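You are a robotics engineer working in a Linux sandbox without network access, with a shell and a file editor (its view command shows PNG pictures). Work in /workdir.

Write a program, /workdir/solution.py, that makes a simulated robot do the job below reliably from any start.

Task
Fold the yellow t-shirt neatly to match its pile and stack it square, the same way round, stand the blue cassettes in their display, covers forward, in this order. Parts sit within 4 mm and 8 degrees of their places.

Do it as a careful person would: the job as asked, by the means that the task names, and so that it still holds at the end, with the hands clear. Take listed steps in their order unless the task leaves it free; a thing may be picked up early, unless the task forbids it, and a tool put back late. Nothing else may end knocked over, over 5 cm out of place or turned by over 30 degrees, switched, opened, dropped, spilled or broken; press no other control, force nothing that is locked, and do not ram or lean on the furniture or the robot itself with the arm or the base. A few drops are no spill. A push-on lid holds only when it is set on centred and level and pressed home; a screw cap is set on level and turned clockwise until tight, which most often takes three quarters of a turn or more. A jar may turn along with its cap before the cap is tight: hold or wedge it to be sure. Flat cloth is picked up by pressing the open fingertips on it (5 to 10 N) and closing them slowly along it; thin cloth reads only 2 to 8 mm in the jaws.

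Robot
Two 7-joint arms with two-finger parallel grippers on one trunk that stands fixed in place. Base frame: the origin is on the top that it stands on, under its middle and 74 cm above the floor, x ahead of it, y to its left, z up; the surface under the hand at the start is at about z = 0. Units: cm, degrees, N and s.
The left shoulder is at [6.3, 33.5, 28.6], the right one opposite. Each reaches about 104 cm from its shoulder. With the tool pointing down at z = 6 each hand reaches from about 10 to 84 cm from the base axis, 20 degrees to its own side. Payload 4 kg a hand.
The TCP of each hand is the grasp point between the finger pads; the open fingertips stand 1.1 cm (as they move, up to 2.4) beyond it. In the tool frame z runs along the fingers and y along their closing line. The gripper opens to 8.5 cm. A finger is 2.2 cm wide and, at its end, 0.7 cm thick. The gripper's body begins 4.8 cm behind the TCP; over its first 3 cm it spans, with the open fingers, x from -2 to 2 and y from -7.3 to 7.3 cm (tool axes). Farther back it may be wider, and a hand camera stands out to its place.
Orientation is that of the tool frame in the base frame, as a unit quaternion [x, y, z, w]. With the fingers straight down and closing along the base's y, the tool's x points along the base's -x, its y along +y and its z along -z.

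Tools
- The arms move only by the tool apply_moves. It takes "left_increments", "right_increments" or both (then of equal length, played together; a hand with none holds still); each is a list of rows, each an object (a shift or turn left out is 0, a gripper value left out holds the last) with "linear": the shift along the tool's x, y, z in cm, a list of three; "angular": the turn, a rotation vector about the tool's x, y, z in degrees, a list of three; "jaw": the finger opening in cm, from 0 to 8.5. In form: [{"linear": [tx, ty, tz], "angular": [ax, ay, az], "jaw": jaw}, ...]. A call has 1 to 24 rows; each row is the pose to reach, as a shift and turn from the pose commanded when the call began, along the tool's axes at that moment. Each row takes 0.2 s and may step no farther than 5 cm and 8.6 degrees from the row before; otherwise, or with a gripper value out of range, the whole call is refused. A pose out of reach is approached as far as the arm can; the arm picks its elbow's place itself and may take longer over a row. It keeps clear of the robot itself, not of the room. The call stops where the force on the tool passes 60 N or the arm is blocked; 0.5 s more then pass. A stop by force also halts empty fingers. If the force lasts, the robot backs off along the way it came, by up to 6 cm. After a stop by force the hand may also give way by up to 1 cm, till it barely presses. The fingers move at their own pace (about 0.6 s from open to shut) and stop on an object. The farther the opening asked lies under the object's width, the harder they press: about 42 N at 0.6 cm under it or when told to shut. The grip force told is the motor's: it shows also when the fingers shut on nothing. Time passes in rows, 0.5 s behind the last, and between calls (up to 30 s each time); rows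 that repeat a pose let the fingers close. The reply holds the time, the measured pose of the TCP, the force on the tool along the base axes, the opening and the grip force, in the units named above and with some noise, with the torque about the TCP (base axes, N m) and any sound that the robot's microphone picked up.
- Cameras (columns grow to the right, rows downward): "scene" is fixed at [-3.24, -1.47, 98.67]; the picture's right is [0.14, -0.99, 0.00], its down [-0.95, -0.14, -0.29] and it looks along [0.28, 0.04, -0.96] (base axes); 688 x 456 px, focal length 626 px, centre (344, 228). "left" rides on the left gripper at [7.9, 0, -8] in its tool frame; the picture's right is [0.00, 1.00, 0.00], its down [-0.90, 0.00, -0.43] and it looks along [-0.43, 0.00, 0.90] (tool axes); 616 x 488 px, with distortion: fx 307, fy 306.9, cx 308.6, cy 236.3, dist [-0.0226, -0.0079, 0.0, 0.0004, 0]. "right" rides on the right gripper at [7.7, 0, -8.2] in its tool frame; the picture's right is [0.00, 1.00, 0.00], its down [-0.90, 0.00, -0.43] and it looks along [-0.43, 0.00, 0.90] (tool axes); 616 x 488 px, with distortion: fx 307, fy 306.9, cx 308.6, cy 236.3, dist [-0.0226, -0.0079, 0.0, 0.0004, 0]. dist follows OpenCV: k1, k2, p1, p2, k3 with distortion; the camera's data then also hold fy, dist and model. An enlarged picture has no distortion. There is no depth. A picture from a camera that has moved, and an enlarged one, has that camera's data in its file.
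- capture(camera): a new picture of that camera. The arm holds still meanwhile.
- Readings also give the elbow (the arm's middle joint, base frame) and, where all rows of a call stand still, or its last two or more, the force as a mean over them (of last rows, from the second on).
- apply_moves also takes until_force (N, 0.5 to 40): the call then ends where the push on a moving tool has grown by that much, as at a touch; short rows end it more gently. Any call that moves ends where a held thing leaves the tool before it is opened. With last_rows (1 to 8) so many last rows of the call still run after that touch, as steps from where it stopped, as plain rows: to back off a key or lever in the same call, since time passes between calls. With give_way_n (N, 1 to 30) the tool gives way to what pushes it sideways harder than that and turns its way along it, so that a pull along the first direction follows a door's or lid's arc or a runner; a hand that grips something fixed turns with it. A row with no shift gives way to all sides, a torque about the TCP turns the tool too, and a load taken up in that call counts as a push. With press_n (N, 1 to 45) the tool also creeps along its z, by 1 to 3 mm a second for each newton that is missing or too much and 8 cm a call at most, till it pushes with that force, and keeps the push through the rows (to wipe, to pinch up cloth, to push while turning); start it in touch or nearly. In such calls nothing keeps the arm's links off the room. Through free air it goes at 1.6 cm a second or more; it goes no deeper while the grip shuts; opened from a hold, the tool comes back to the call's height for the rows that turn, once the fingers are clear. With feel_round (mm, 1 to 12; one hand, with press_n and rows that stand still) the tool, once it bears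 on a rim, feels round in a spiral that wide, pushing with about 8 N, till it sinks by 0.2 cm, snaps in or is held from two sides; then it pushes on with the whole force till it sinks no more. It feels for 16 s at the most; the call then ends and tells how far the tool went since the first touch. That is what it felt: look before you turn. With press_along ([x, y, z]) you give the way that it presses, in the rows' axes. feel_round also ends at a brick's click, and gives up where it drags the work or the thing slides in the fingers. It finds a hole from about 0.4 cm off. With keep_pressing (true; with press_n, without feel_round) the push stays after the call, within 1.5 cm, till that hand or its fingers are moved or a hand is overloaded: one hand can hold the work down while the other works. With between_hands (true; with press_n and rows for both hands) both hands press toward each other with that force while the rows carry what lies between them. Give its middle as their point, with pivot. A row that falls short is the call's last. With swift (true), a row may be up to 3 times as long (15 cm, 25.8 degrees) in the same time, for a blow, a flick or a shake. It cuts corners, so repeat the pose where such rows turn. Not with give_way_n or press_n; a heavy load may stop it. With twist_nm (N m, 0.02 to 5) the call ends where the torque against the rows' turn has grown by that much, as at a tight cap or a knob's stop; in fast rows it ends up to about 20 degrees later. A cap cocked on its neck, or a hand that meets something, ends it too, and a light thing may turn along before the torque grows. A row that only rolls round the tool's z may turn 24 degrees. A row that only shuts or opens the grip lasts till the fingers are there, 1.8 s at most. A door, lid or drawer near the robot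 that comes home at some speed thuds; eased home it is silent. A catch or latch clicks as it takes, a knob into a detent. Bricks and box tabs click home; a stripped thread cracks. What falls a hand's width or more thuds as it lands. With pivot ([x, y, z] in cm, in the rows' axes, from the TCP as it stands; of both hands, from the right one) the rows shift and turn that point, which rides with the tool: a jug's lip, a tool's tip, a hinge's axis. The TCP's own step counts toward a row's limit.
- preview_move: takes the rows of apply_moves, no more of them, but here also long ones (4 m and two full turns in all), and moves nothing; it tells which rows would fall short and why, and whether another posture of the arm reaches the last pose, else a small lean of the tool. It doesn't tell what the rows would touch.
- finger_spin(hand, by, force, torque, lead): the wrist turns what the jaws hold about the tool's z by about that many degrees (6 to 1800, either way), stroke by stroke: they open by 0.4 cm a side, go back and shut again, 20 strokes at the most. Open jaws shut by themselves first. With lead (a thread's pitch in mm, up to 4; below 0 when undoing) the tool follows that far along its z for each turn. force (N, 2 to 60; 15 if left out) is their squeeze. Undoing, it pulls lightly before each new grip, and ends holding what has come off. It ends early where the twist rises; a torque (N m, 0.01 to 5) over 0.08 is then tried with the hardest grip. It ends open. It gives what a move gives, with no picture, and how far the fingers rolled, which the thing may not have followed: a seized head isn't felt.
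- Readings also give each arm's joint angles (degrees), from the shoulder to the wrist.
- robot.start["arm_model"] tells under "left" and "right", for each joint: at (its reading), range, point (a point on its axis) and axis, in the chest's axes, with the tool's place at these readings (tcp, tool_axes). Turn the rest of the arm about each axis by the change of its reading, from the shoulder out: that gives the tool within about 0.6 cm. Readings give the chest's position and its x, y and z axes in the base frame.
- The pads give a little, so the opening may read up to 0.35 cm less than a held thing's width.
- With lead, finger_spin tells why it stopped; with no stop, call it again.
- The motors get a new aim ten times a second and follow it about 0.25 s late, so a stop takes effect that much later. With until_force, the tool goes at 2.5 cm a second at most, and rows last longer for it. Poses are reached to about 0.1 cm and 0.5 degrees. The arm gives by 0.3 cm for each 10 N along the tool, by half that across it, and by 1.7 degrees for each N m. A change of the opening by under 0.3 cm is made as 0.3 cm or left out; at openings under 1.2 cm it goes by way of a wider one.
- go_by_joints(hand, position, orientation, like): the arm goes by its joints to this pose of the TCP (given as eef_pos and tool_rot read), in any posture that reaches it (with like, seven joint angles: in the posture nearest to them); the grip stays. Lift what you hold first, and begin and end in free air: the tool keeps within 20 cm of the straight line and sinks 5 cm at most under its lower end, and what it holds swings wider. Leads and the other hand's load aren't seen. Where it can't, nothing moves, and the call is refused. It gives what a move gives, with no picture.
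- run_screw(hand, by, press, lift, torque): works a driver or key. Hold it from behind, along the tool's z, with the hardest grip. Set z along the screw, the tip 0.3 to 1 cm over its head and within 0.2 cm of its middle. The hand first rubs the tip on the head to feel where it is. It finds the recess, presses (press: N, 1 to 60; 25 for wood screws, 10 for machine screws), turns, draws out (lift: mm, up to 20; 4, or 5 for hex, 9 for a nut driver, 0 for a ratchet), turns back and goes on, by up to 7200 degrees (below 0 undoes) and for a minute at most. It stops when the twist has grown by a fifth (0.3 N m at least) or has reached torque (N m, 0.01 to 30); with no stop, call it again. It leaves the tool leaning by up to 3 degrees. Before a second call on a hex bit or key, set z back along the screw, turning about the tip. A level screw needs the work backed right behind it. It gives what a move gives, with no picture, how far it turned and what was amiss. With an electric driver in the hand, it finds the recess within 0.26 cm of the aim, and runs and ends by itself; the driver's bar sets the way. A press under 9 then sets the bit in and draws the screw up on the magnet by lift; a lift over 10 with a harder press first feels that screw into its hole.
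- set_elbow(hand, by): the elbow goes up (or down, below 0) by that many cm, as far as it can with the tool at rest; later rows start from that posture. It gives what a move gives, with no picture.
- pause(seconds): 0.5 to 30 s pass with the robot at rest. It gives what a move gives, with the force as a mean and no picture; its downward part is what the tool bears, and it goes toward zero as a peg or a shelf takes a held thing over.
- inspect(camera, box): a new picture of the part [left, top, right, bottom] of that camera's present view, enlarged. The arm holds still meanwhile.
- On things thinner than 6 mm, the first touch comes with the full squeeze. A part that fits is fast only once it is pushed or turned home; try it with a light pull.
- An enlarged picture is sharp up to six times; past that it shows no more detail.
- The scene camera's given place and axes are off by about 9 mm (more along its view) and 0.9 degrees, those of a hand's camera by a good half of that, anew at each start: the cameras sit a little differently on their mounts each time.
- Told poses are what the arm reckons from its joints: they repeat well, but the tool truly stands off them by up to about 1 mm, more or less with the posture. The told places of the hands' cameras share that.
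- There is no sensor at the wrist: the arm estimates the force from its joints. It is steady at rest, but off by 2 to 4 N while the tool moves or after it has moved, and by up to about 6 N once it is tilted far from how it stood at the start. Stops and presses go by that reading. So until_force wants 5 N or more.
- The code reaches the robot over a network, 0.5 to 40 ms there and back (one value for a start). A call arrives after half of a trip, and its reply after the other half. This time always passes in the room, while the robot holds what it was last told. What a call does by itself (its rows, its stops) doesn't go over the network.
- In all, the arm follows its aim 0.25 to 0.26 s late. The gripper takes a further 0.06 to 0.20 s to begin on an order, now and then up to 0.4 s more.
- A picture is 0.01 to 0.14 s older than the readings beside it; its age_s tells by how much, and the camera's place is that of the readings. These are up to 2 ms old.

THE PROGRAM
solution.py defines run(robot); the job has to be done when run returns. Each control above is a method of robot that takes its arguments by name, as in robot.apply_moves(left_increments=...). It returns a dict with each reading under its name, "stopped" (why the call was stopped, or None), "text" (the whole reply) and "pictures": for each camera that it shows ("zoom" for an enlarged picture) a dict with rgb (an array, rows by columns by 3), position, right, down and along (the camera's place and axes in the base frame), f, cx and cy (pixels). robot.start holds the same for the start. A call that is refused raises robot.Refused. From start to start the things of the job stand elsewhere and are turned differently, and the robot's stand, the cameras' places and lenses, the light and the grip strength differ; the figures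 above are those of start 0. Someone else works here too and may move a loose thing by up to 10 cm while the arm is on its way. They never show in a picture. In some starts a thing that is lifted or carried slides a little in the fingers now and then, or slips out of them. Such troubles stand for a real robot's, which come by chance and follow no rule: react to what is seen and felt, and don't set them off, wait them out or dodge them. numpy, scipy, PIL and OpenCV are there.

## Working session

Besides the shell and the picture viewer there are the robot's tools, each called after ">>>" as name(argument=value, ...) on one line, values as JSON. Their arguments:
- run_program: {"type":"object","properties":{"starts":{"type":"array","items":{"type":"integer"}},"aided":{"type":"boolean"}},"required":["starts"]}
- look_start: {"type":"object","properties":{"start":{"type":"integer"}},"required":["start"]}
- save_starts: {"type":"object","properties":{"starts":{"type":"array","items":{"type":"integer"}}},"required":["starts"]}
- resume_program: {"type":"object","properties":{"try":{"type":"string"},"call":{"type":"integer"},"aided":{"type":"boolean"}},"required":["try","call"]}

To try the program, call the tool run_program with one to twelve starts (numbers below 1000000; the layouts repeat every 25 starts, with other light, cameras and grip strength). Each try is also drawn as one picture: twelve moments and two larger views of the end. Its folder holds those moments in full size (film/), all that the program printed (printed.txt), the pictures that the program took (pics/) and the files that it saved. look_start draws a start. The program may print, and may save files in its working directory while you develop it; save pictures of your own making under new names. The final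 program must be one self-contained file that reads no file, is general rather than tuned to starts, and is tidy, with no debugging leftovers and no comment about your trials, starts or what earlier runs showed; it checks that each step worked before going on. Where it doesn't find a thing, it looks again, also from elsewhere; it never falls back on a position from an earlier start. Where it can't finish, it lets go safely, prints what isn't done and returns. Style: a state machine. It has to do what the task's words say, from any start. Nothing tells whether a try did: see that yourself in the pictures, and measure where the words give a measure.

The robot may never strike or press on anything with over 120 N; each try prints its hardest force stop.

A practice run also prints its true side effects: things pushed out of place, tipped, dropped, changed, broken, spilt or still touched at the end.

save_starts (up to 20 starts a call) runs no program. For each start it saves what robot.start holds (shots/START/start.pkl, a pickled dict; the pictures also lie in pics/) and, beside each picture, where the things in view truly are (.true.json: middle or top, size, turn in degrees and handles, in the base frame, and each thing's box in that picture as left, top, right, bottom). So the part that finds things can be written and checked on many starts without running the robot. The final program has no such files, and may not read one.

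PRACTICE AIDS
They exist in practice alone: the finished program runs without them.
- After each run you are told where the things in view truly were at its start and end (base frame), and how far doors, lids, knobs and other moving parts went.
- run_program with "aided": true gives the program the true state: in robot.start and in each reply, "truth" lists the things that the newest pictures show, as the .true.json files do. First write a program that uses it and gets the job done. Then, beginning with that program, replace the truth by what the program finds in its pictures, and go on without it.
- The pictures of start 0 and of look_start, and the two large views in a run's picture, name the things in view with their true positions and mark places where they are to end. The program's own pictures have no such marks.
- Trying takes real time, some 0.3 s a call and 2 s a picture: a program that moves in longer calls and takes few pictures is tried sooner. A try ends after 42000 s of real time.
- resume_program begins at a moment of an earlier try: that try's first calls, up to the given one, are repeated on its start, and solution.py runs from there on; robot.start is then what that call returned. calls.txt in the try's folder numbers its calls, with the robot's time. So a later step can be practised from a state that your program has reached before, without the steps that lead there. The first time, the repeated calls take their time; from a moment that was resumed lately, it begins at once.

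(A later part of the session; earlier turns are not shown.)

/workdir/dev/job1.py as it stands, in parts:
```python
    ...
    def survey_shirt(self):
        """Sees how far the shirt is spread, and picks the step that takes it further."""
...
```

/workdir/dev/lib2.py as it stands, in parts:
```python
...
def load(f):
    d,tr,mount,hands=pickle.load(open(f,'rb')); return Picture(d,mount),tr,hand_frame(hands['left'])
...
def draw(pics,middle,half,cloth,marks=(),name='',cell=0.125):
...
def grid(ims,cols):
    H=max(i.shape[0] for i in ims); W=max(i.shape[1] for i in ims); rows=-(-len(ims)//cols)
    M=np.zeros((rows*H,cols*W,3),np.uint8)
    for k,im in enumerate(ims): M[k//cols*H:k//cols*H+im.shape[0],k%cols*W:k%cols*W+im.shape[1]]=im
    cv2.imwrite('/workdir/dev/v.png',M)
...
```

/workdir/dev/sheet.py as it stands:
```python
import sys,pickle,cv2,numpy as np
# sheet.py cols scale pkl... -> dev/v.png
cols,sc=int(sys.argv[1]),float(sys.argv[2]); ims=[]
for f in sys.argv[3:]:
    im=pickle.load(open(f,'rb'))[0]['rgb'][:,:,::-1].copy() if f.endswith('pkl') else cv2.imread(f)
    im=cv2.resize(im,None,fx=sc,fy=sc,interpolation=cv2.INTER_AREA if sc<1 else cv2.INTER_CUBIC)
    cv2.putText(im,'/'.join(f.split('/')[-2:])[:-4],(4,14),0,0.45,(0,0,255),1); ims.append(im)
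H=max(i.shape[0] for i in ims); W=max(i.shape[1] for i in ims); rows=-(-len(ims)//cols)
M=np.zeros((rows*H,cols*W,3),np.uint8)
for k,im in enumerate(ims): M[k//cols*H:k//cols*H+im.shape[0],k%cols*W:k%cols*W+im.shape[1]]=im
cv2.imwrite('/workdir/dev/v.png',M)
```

View /workdir/dev/v0.png

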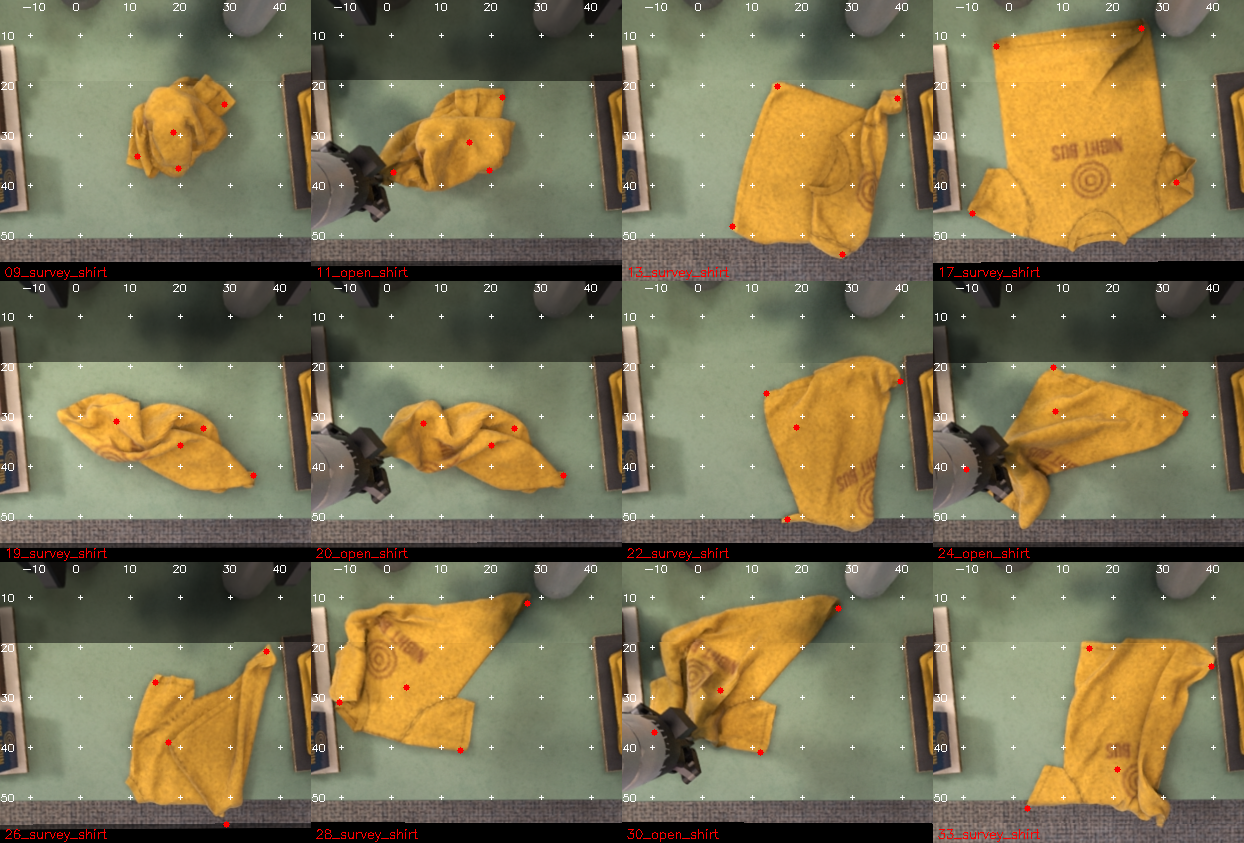

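View /workdir/dev/v.png

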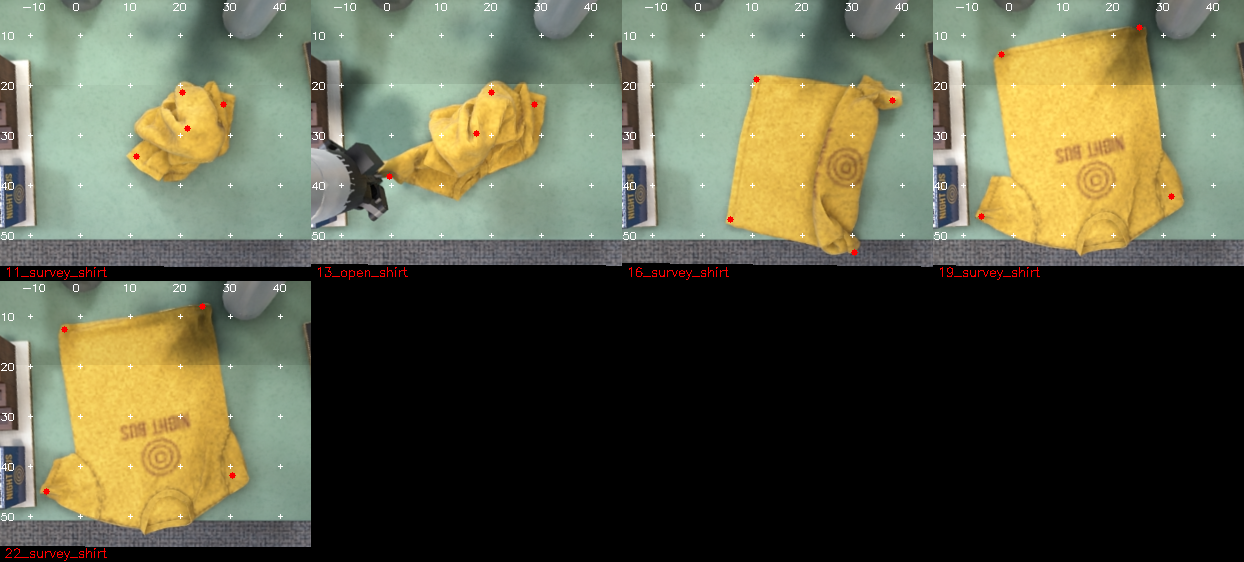

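```bash
cd /workdir/dev; cat prim.py e5.py; ls ../runs/010_start2 ../runs/010_start2/pics | head -50; cat mock.py t22.py
```

```text
def up(p, dz):
    q = p.copy(); q[2] += dz
    return q


def back(p, d):
    q = p.copy(); q[:3] -= d * tool_frames(p)[1][0][:, 2]
    return q


def ways(*ws):
    return {h: [w[h] for w in ws] for h in ws[0]}


def pinch(arms, goals, opening=4.0, over=8, via=None):
    goals = {h: leaned(h, g, unit(g[3]))[0] for h, g in goals.items()}
    paths = {h: (via or {}).get(h, []) + [up(g, over), up(g, 0.5)] for h, g in goals.items()}
    n = max(map(len, paths.values()))
    ok = arms.go(paths, step=[4.7] * (n - 1) + [3.5], jaw=opening); show(arms, 'low')
    if not ok: raise RuntimeError('short')
    arms.play({h: [(arms.at[h], j) for j in (None, None, None, opening * .72, opening * .45, opening * .2, 0)] for h in goals}, press_n=7); show(arms, 'pinched')
    if min(arms.width(h) for h in goals) < 0.05: raise RuntimeError('empty')


def lay(arms, paths, step, opening=2.5, rise=7):
    rows = arms.rows(paths, step)
    ends = {h: r[-1][0] for h, r in rows.items()}
    away = arms.rows({h: [back(p, rise)] for h, p in ends.items()}, 3.5, ends)
    ok = arms.play({h: rows[h] + [(ends[h], None), (ends[h], opening)] + away[h] for h in rows}); show(arms, 'laid')
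    if not ok: raise RuntimeError('short')


def pair(c, line, half, z, cams, lean=(0, 0), inward=(0, 0)):
    u = unit(line); c = np.array(c, float); lean = np.array(lean, float)
    return {'left': pose(c + half * u, z, line + cams[0], lean - inward[0] * u), 'right': pose(c - half * u, z, line + cams[1], lean + inward[1] * u)}


def look(arms, name, right=(24, -16)):
    arms.go({'left': [up(arms.at['left'], 8), pose((33, 16), 42, 0, (5, 0))], 'right': [up(arms.at['right'], 10), pose(right, 24, 60)]}, jaw=4)
    return keep(arms, 'left', name)


def run(robot):
    arms = Arms(robot)
    t = truth(arms); pts = [np.array(p[:2]) for p in t['own_corners']]
    o = (pts[0] + pts[1]) / 2; ax = np.array(t['neck'][:2]) - o; L = norm(ax); ax /= L; sd = np.array([-ax[1], ax[0]]); th = heading(ax)
    a, b = 1.6, min(L - 2, (48 - (o - 9.5 * sd)[0]) / ax[0]); half = (b - a) / 2
    c = o + ax * (a + b) / 2 - 9.5 * sd; line = th + 180; cams = (-180, 0)
    g = pair(c, line, half, 0, cams)
    pinch(arms, g, via={'left': [up(g['left'], 20)], 'right': [pose((40, -8), 22, 100)]})
    P = lambda c, line, z, lean=(0, 0), h=half: pair(c, line, h, z, cams, lean)
    arms.go(ways(P(c + 7 * sd, line, 14), P(c + 14 * sd + [3, 0], line - 5, 30), P((48, 17), 125, 31), P((57, 16), 90, 29), P((57, 16), 90, 19))); show(arms, 'hung'); keep(arms, 'scene', 'i_hung')
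    lay(arms, ways(P((46, 16), 90, 16), P((36, 16), 90, 11), P((27, 16), 90, 4, (-20, 0)), P((23, 16), 90, 0.8, (-28, 0), half - 0.3)), 3.6)
    look(arms, 'j_fold1')
    x2 = 23 + 17.8
    g = P((x2, 16), 90, 0)
    pinch(arms, g, via={'left': [up(g['left'], 20)], 'right': [up(g['right'], 16)]})
    lay(arms, ways(P((x2 - 4, 16), 90, 7), P((x2 - 11, 16), 90, 13), P((x2 - 9, 16), 90, 12), P((x2 - 3, 16), 90, 5, (20, 0)), P((x2 + 0.5, 16), 90, 1, (28, 0), half - 0.3)), 3.0)
    look(arms, 'k_fold2')
    # cross fold
    top = 16 - half - (L + 1.5 - b); c = np.array([(23 + x2) / 2, top + 23.5]); half = 7.3; cams = (-180, -180)
    P = lambda c, line, z, lean=(0, 0), inward=(0, 15): pair(c, line, half, z, cams, lean, inward)
    g = P(c, 180, 0)
    pinch(arms, g, via={'left': [up(g['left'], 20)], 'right': [pose((42, 0), 18, 10)]})
    pc, yaw = PILE; f = unit(yaw - 90); near = pc - 11.45 * f; far = pc + 11.45 * f
    arms.go(ways(P(c, 180, 14), P(c + [0, 6], 175, 30), P((28, 42), 130, 31, (-5, 0)), P(near, yaw, 30, (-15, 0), (0, 22)))); show(arms, 'over'); keep(arms, 'scene', 'l_over')
    lay(arms, ways(P(near + 2 * f, yaw, 26, (-10, 0), (0, 22)), P(near + 12 * f, yaw, 17, 5 * f, (0, 22)), P(far - 4 * f, yaw, 9.5, 20 * f, (0, 22)), P(far - 1.5 * f, yaw, 6.8, 30 * f, (0, 22))), 3.0)
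    arms.go({'left': [up(arms.at['left'], 8), pose((30, 50), 32, 0, (10, 0))], 'right': [up(arms.at['right'], 10), pose((40, 10), 24, 0)]}, jaw=4)
    keep(arms, 'left', 'm_pile'); keep(arms, 'scene', 'm_pile_scene')

PILE = (np.array([28.2, 56.2]), 88)
../runs/010_start2:
calls.txt
film
film.png
i_hung.pkl
j_fold1.pkl
k_fold2.pkl
l_over.pkl
m_pile.pkl
m_pile_scene.pkl
pics
printed.txt
solution.py

../runs/010_start2/pics:
032_left.json
032_left.png
040_scene.json
040_scene.png
044_left.json
044_left.png
051_left.json
051_left.png
056_scene.json
056_scene.png
060_left.json
060_left.png
061_scene.json
061_scene.png
"""Kinematic stand-in for the robot: follows rows by IK, reports joint limits and clearances."""
import sys; sys.path.insert(0,'/workdir/dev')
import numpy as np, pickle
from scipy.spatial.transform import Rotation as Rot
from kin import Arm
def seg(a,b,r,n=8): return [(a+(b-a)*k/(n-1),r) for k in range(n)]
class Mock:
    class Refused(Exception): pass
    def __init__(s,start=0,verbose=True):
        s.start=pickle.load(open(f'/workdir/shots/{start}/start.pkl','rb'))
        s.arm={h:Arm(h,s.start) for h in('left','right')}; s.q={h:a.at.copy() for h,a in s.arm.items()}
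        s.cmd={h:s.arm[h].fk(s.q[h])[:2] for h in s.arm}; s.jaw={h:8.5 for h in s.arm}; s.t=0; s.verbose=verbose; s.n=0; s.bad=[]
    def parts(s,h):
        p,R,P,A=s.arm[h].fk(s.q[h]); T=lambda x,y,z:p+R@np.array([x,y,z]); w=1.5+s.jaw[h]*0.55
        d={'base':seg(P[1]*[1,1,0],P[1],4.7),'upper':seg(P[1],P[3],4.6,12),'fore':seg(P[3],P[5],4.3,10),'wrist':seg(P[5],T(0,0,-11),4.2),
           'vision':seg(T(6,-3,-17),T(6,3,-17),2.5,3),'cam':seg(T(8.3,-1,-9.5),T(8.3,1,-9.5),2.6,2),
           'body':seg(T(0,-w,-6),T(0,w,-6),2.0,4),'fing':seg(T(0,-s.jaw[h]/2-.4,1),T(0,-s.jaw[h]/2-.8,-4),1,3)+seg(T(0,s.jaw[h]/2+.4,1),T(0,s.jaw[h]/2+.8,-4),1,3)}
        return {k:(np.array([c for c,_ in v]),v[0][1]) for k,v in d.items()}
    def clear(s):
        L,R=s.parts('left'),s.parts('right'); out=[]
        D=lambda a,b:np.linalg.norm(a[0][:,None]-b[0][None],axis=2).min()-a[1]-b[1]
        for a in L:
            for b in R: out.append((D(L[a],R[b]),'L.%s-R.%s'%(a,b)))
        pole=(np.array([[-7,0,z] for z in range(0,80,3)],float),3.0); foot=(np.array([[x,0,z] for x in(-4,0,1) for z in(2,6,9)],float),5.0)
        for n,X in(('L',L),('R',R)):
            for a in('wrist','vision','cam','body','fing'):
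                out+=[(D(X[a],X['base']),f'{n}.{a}-base'),(D(X[a],X['upper']),f'{n}.{a}-upper'),(D(X[a],foot),f'{n}.{a}-post')]
                if a!='fing':
                    out.append(((X[a][0][:,2].min()-X[a][1])+(0 if X[a][0][:,0].min()<53 else 50),f'{n}.{a}-table'))
            for a in X: out.append((D(X[a],pole),f'{n}.{a}-pole'))
            if getattr(s,'boxes',None):
                for a in('vision','cam','body','fing'):
                    for nm,(lo,hi) in s.boxes.items():
                        out.append((np.linalg.norm(X[a][0]-np.clip(X[a][0],lo,hi),axis=1).min()-X[a][1],f'{n}.{a}-{nm}'))
        return min(out)
    def reply(s):
        r={'t':round(s.t,1),'stopped':None,'text':'','pictures':{}}
        for h in s.arm:
            p,R=s.cmd[h]; r[h+'_eef_pos']=p.tolist(); r[h+'_tool_rot']=Rot.from_matrix(R).as_quat().tolist(); r[h+'_ft_force']=[0,0,0]
            r[h+'_grip_width']=max(s.jaw[h],0.4); r[h+'_finger_force']=0; r[h+'_joint angles']=s.q[h].round().tolist()
        return r
    def apply_moves(s,left_increments=None,right_increments=None,**kw):
        rows={h:v for h,v in(('left',left_increments),('right',right_increments)) if v}; c0=dict(s.cmd); n=len(next(iter(rows.values()))); s.n+=1
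        assert n<=24 and all(len(v)==n for v in rows.values())
        worst=(99,''); err=(0,'')
        for i in range(n):
            for h,v in rows.items():
                p0,R0=c0[h]; p=p0+R0@np.array(v[i]['linear']); R=R0@Rot.from_rotvec(v[i]['angular'],degrees=True).as_matrix()
                st=np.linalg.norm(p-s.cmd[h][0]); tu=np.degrees(Rot.from_matrix(R@s.cmd[h][1].T).magnitude())
                if not kw.get('swift') and (st>5 or tu>8.6): raise s.Refused(f'{h} row {i} step {st} turn {tu}')
                s.cmd[h]=(p,R); s.jaw[h]=v[i].get('jaw',s.jaw[h]); s.q[h],e=s.arm[h].ik(p,R,s.q[h]); err=max(err,(e,h))
            worst=min(worst,s.clear())
        s.t+=0.2*n+0.5
        if worst[0]<1.5 or err[0]>0.1: s.bad.append((s.n,worst,err))
        if s.verbose: print('  call %d t %.1f rows %d clear %.1f %s'%(s.n,s.t,n,*worst),'IK ERR %.1f %s'%err if err[0]>0.1 else '',*[f'{h[0]}{s.cmd[h][0].round().astype(int).tolist()} q{s.q[h].round().astype(int).tolist()}' for h in rows])
        return s.reply()
    def go_by_joints(s,hand,position,orientation,like):
        R=Rot.from_quat(orientation).as_matrix(); s.q[hand],e=s.arm[hand].ik(position,R,like,200); s.cmd[hand]=(np.array(position),R); s.t+=5
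        if s.verbose: print('  joints',hand,s.q[hand].round(),round(e,2))
        return s.reply()
    def capture(s,camera):
        r=s.reply(); r['pictures']={camera:dict(s.start['pictures'][camera])}; return r
    def pause(s,seconds): s.t+=seconds; r=s.reply(); return r
exec(open('/workdir/dev/lib2.py').read()+''.join(open('/workdir/dev/'+f).read() for f in('job0.py','job1.py','job2.py')))
from mock import Mock
import json
def truth(s):
    out={}
    for f in glob.glob(f'shots/{s}/pics/*.true.json'):
        tr=json.load(open(f)); tr=tr if isinstance(tr,list) else tr.get('things',tr)
        for t in tr: out[(t['name'],round(t['centre'][2]))]=t
    return out
def job():
    m=Mock(0,False); J=Job(m); J.arms.repost('right',PARKED); J.arms.repost('left',pose((30,10),32,-30)); return m,J
def rep(name,m):
    print(name,'t%.0f'%m.t,[(n,'%.1f'%w[0],w[1],'%.1f'%e[0]) for n,w,e in m.bad]); m.bad=[]; m.n=0; m.t=0
def views(J):
    J.withdraw()
    for v in SHIRT_VIEWS[:2]: J.look(*v)
Mock.capture=lambda s,camera:dict(s.reply(),pictures={camera:dict(s.start['pictures'][camera])})
if __name__=='__main__':
    m,J=job(); J.look((29,55,4),45,0); views(J); J.look(*SHIRT_VIEWS[2]); rep('views',m)
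    for face in (True,False):
        for c,yaw in (((31,10),73),((35,10),76),((29,9),66)):
            m,J=job(); views(J); m.bad=[]; m.n=0; J.face=face; J.panel=Panel(frame([*c,0],yaw),31,0,0); J.spread_shirt(); views(J); rep(f'spread {face} {c}',m)
    for face in (True,False):
        J.face=face; J.panel=Panel(frame([11,11.5,0],10),31,0,0); J.spread_shirt(); views(J); rep(f'respread {face}',m)
    J.panel=Panel(frame([11,11.5,0],10),31,0,0); J.fold_first_side(); views(J); rep('fold1',m)
    J.panel=Panel(frame([34,37,0],-90),24.6,44.5,0); J.fold_second_side(); views(J); rep('fold2',m)
    for c in ((26,53,77),(26,56,77),(26,56,90),(26,53,114),(26,56,114),(32,56,77),(32,53,114),(32,56,114),(28,56,88)):
        m,J=job(); views(J); m.bad=[]; m.n=0; J.pile=Panel(frame([*c[:2],0],c[2]+90)@frame([-11.4,0,0]),18.9,22.9,0)
        J.panel=Panel(STRIP,17.8,44.5,0); J.stack_shirt(); J.withdraw(); J.look((*c[:2],5),45,0); rep(f"stack {c}",m); views(J)
```

```bash
cd /workdir/dev; grep -n -A9 "^def tool_frames" ../runs/010_start2/solution.py; cat ../runs/010_start2/printed.txt | cut -c1-260 | tail -32; python3 sheet.py 3 0.7 ../runs/010_start2/pics/0{44,51,60}_left.png
```

```text
36:def tool_frames(poses):
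37-    """The TCP positions and tool axes of an array of hand poses."""
38-    poses = np.atleast_2d(poses)
39-    zero = np.zeros(len(poses))
40-    lean = Rotation.from_rotvec(np.column_stack([poses[:, 5], -poses[:, 4], zero]), degrees=True)
41-    spin = Rotation.from_rotvec(np.column_stack([zero, zero, poses[:, 3]]), degrees=True)
42-    axes = (lean * spin).as_matrix() @ TOOL_DOWN
43-    return poses[:, :3] - TIP * axes[:, :, 2], axes
44-
45-
low | t | 68.7 | real 953 | l [13.5, 2.9, 0.5, 10.2, -0.2, 0.1] w3.99 | r [47.9, 9.3, 0.4, 190.7, 0.1, -0.6] w3.99 | 
pinched | t | 81.0 | real 1204 | l [13.6, 3.0, 0.3, 10.4, -0.0, 0.1] w0.43 | r [47.9, 9.4, 0.2, 190.8, 0.4, -0.2] w0.36 | 
hung | t | 86.7 | real 1473 | l [57.1, 33.3, 18.5, -90.2, -0.2, -0.2] w0.4 | r [57.0, -1.5, 18.6, 90.0, -0.4, -0.2] w0.36 | 
   TRUE i_hung [[55.9, 35.0, 13.8], [56.2, 34.8, -4.8], [56.5, 1.7, -13.5], [55.4, 3.0, 6.1]] [57.4, -7.1, 10.9] 0.13 20.2 [[58.0, 34.9, 13.3], [55.3, 34.8, -1.8], [57.1, -8.5, 16.4], [57.8, -8.9, 5.6]]
laid | t | 90.8 | real 1712 | l [26.2, 33.0, 7.0, -90.2, -28.0, 0.2] w2.51 | r [26.4, -1.0, 7.0, 90.1, -27.8, 0.3] w2.44 | 
   TRUE j_fold1 [[27.0, 34.7, 0.2], [45.7, 35.2, 0.3], [53.3, 1.1, -2.5], [33.7, 3.3, 1.0]] [30.2, -6.9, 0.5] 0.75 2.4 [[51.6, -1.0, 0.0], [45.7, 35.2, 0.3], [21.8, 35.0, 1.1], [22.0, -5.6, 1.9]]
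low | t | 98.5 | real 1785 | l [40.7, 33.4, 0.6, -89.8, -0.2, -0.0] w3.99 | r [40.8, -1.3, 0.5, 90.2, 0.0, -0.2] w4.03 | 
pinched | t | 106.0 | real 2237 | l [40.9, 33.4, 0.3, -89.8, 0.3, 0.0] w0.36 | r [40.9, -1.2, 0.2, 90.1, 0.4, 0.2] w0.4 | 
laid | t | 110.8 | real 2373 | l [39.3, 33.0, 7.5, -90.2, 15.7, -0.1] w2.57 | r [37.9, -1.2, 6.9, 89.8, 27.9, -0.3] w2.48 | 
   TRUE k_fold2 [[27.0, 34.7, 0.2], [39.8, 34.8, 0.2], [35.6, 1.9, 0.1], [34.2, 3.9, 1.0]] [32.3, -6.8, 0.6] 0.57 2.8 [[42.6, -5.6, 0.8], [42.9, 34.6, 0.9], [21.8, 35.1, 0.9], [23.2, -5.6, 1.7]]
low | t | 117.5 | real 2410 | l [24.4, 15.2, 0.4, 0.0, -1.5, 0.1] w4.03 | r [39.2, 15.3, 0.4, 0.0, -15.4, 0.1] w3.99 | 
pinched | t | 125.0 | real 2668 | l [24.4, 15.2, 0.4, 0.0, -1.1, -0.1] w0.79 | r [39.2, 15.2, 0.6, 0.2, -15.1, 0.1] w0.43 | 
over | t | 130.5 | real 2812 | l [17.2, 63.8, 30.0, -91.9, -15.3, 0.3] w0.4 | r [16.7, 49.4, 29.7, -92.2, -12.6, 34.6] w0.4 | 
   TRUE l_over [[17.3, 61.8, 11.8], [19.8, 48.6, 10.8], [15.6, 52.5, 13.2], [17.1, 57.3, 15.6]] [14.0, 55.6, 9.7] 0.13 31.6 [[22.3, 48.4, 11.8], [19.2, 66.1, 11.9], [10.3, 66.0, 12.1], [10.9, 44.9, 11.9]]
laid | t | 134.8 | real 2931 | l [35.0, 63.2, 12.8, -92.2, 29.8, -0.9] w2.48 | r [34.4, 46.1, 12.2, -92.1, 31.2, 21.9] w2.48 | 
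   TRUE m_pile [[24.3, 61.6, 5.9], [25.3, 46.9, 3.8], [23.3, 51.5, 5.6], [26.9, 56.8, 6.7]] [17.9, 55.4, 5.4] 0.35 8.4 [[39.8, 65.5, 6.2], [20.2, 67.1, 5.8], [19.5, 44.5, 3.2], [39.2, 44.9, 5.4]]
   TRUE m_pile_scene [[24.3, 61.6, 5.9], [25.3, 46.9, 3.8], [23.3, 51.5, 5.6], [26.9, 56.8, 6.7]] [17.9, 55.4, 5.4] 0.35 8.4 [[39.8, 65.5, 6.2], [20.2, 67.1, 5.8], [19.5, 44.5, 3.2], [39.2, 44.9, 5.4]]
```

View /workdir/dev/v.png

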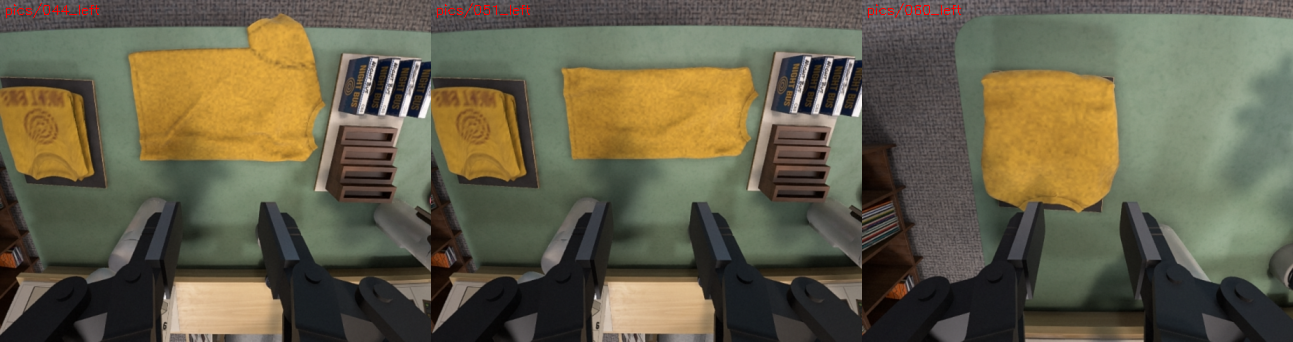

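```bash
cd /workdir/dev; python3 - <<'E'
import pickle,glob
for s in (0,2,3,4,6,17,19):
    for f in sorted(glob.glob(f'../runs/016_start{s}/*spread_shirt_scene.pk'))[:2]:
        d,tr=pickle.load(open(f,'rb'))
        t=[t for t in tr if 'kids' in t['name']]
        print(f[8:28],t and (t[0]['own_corners'],t[0]['neck']))
E
cat > t25.py <<'E'
from lib2 import *
ims=[]
for s in (0,4,6,17):
    fs=sorted(glob.glob(f'../runs/016_start{s}/*survey_shirt.pkl'))
    ps=[load(f) for f in fs[-5:]]
    k=[i for i,p in enumerate(ps) if abs(p[2][0,3]-29.2)<1.5]
    for a,b in zip(k[-2:],k[-1:]+[9]):
        ims.append(draw([p[0] for p in ps[a:b]],np.array([31,15,0.4]),(28,31),None,[],str(s),cell=0.2))
grid(ims,4)
E
python3 t25.py
```

```text
016_start0/17_spread ([[53.9, 33.1, 21.7], [58.5, 5.2, 21.5], [58.1, 2.5, -12.2], [53.7, 36.2, -11.6]], [55.6, 18.1, -20.0])
016_start2/17_spread ([[53.7, 33.5, 21.8], [58.8, 4.8, 22.1], [63.0, 3.5, -13.0], [54.7, 37.5, -10.7]], [53.2, 19.6, -18.6])
016_start2/23_spread ([[55.0, 32.2, 21.1], [56.8, 7.8, 20.8], [54.0, 6.0, -13.7], [51.8, 33.5, -9.5]], [55.0, 20.0, -17.9])
016_start3/16_spread ([[53.6, 34.4, 21.6], [59.1, 4.1, 21.6], [62.0, 2.7, -11.9], [55.0, 35.5, -12.5]], [56.0, 17.9, -19.0])
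016_start3/27_spread ([[53.9, 33.7, 22.5], [55.0, 10.8, 6.2], [63.3, 0.1, 2.2], [58.5, 21.7, -5.7]], [54.3, -1.7, 0.2])
016_start4/17_spread ([[53.7, 34.0, 21.7], [58.6, 5.2, 21.6], [58.5, 0.8, -11.7], [52.7, 37.6, -11.6]], [56.6, 18.4, -20.0])
016_start6/14_spread ([[53.5, 35.1, 22.1], [59.2, 3.9, 21.4], [63.4, 1.1, -12.5], [56.1, 37.2, -8.9]], [55.7, 19.2, -18.7])
016_start17/16_sprea ([[53.4, 34.8, 22.3], [59.0, 4.0, 21.3], [61.4, 5.5, -15.2], [47.3, 34.8, -10.5]], [53.4, 22.4, -19.9])
016_start19/18_sprea ([[54.1, 32.8, 21.5], [58.7, 5.6, 21.4], [64.2, 4.5, -11.8], [52.0, 34.2, -11.3]], [54.8, 18.5, -19.9])
016_start19/21_sprea ([[54.1, 32.2, 21.2], [58.7, 5.6, 22.7], [57.9, 1.7, -10.7], [54.0, 33.5, -10.7]], [55.4, 18.4, -19.4])
```

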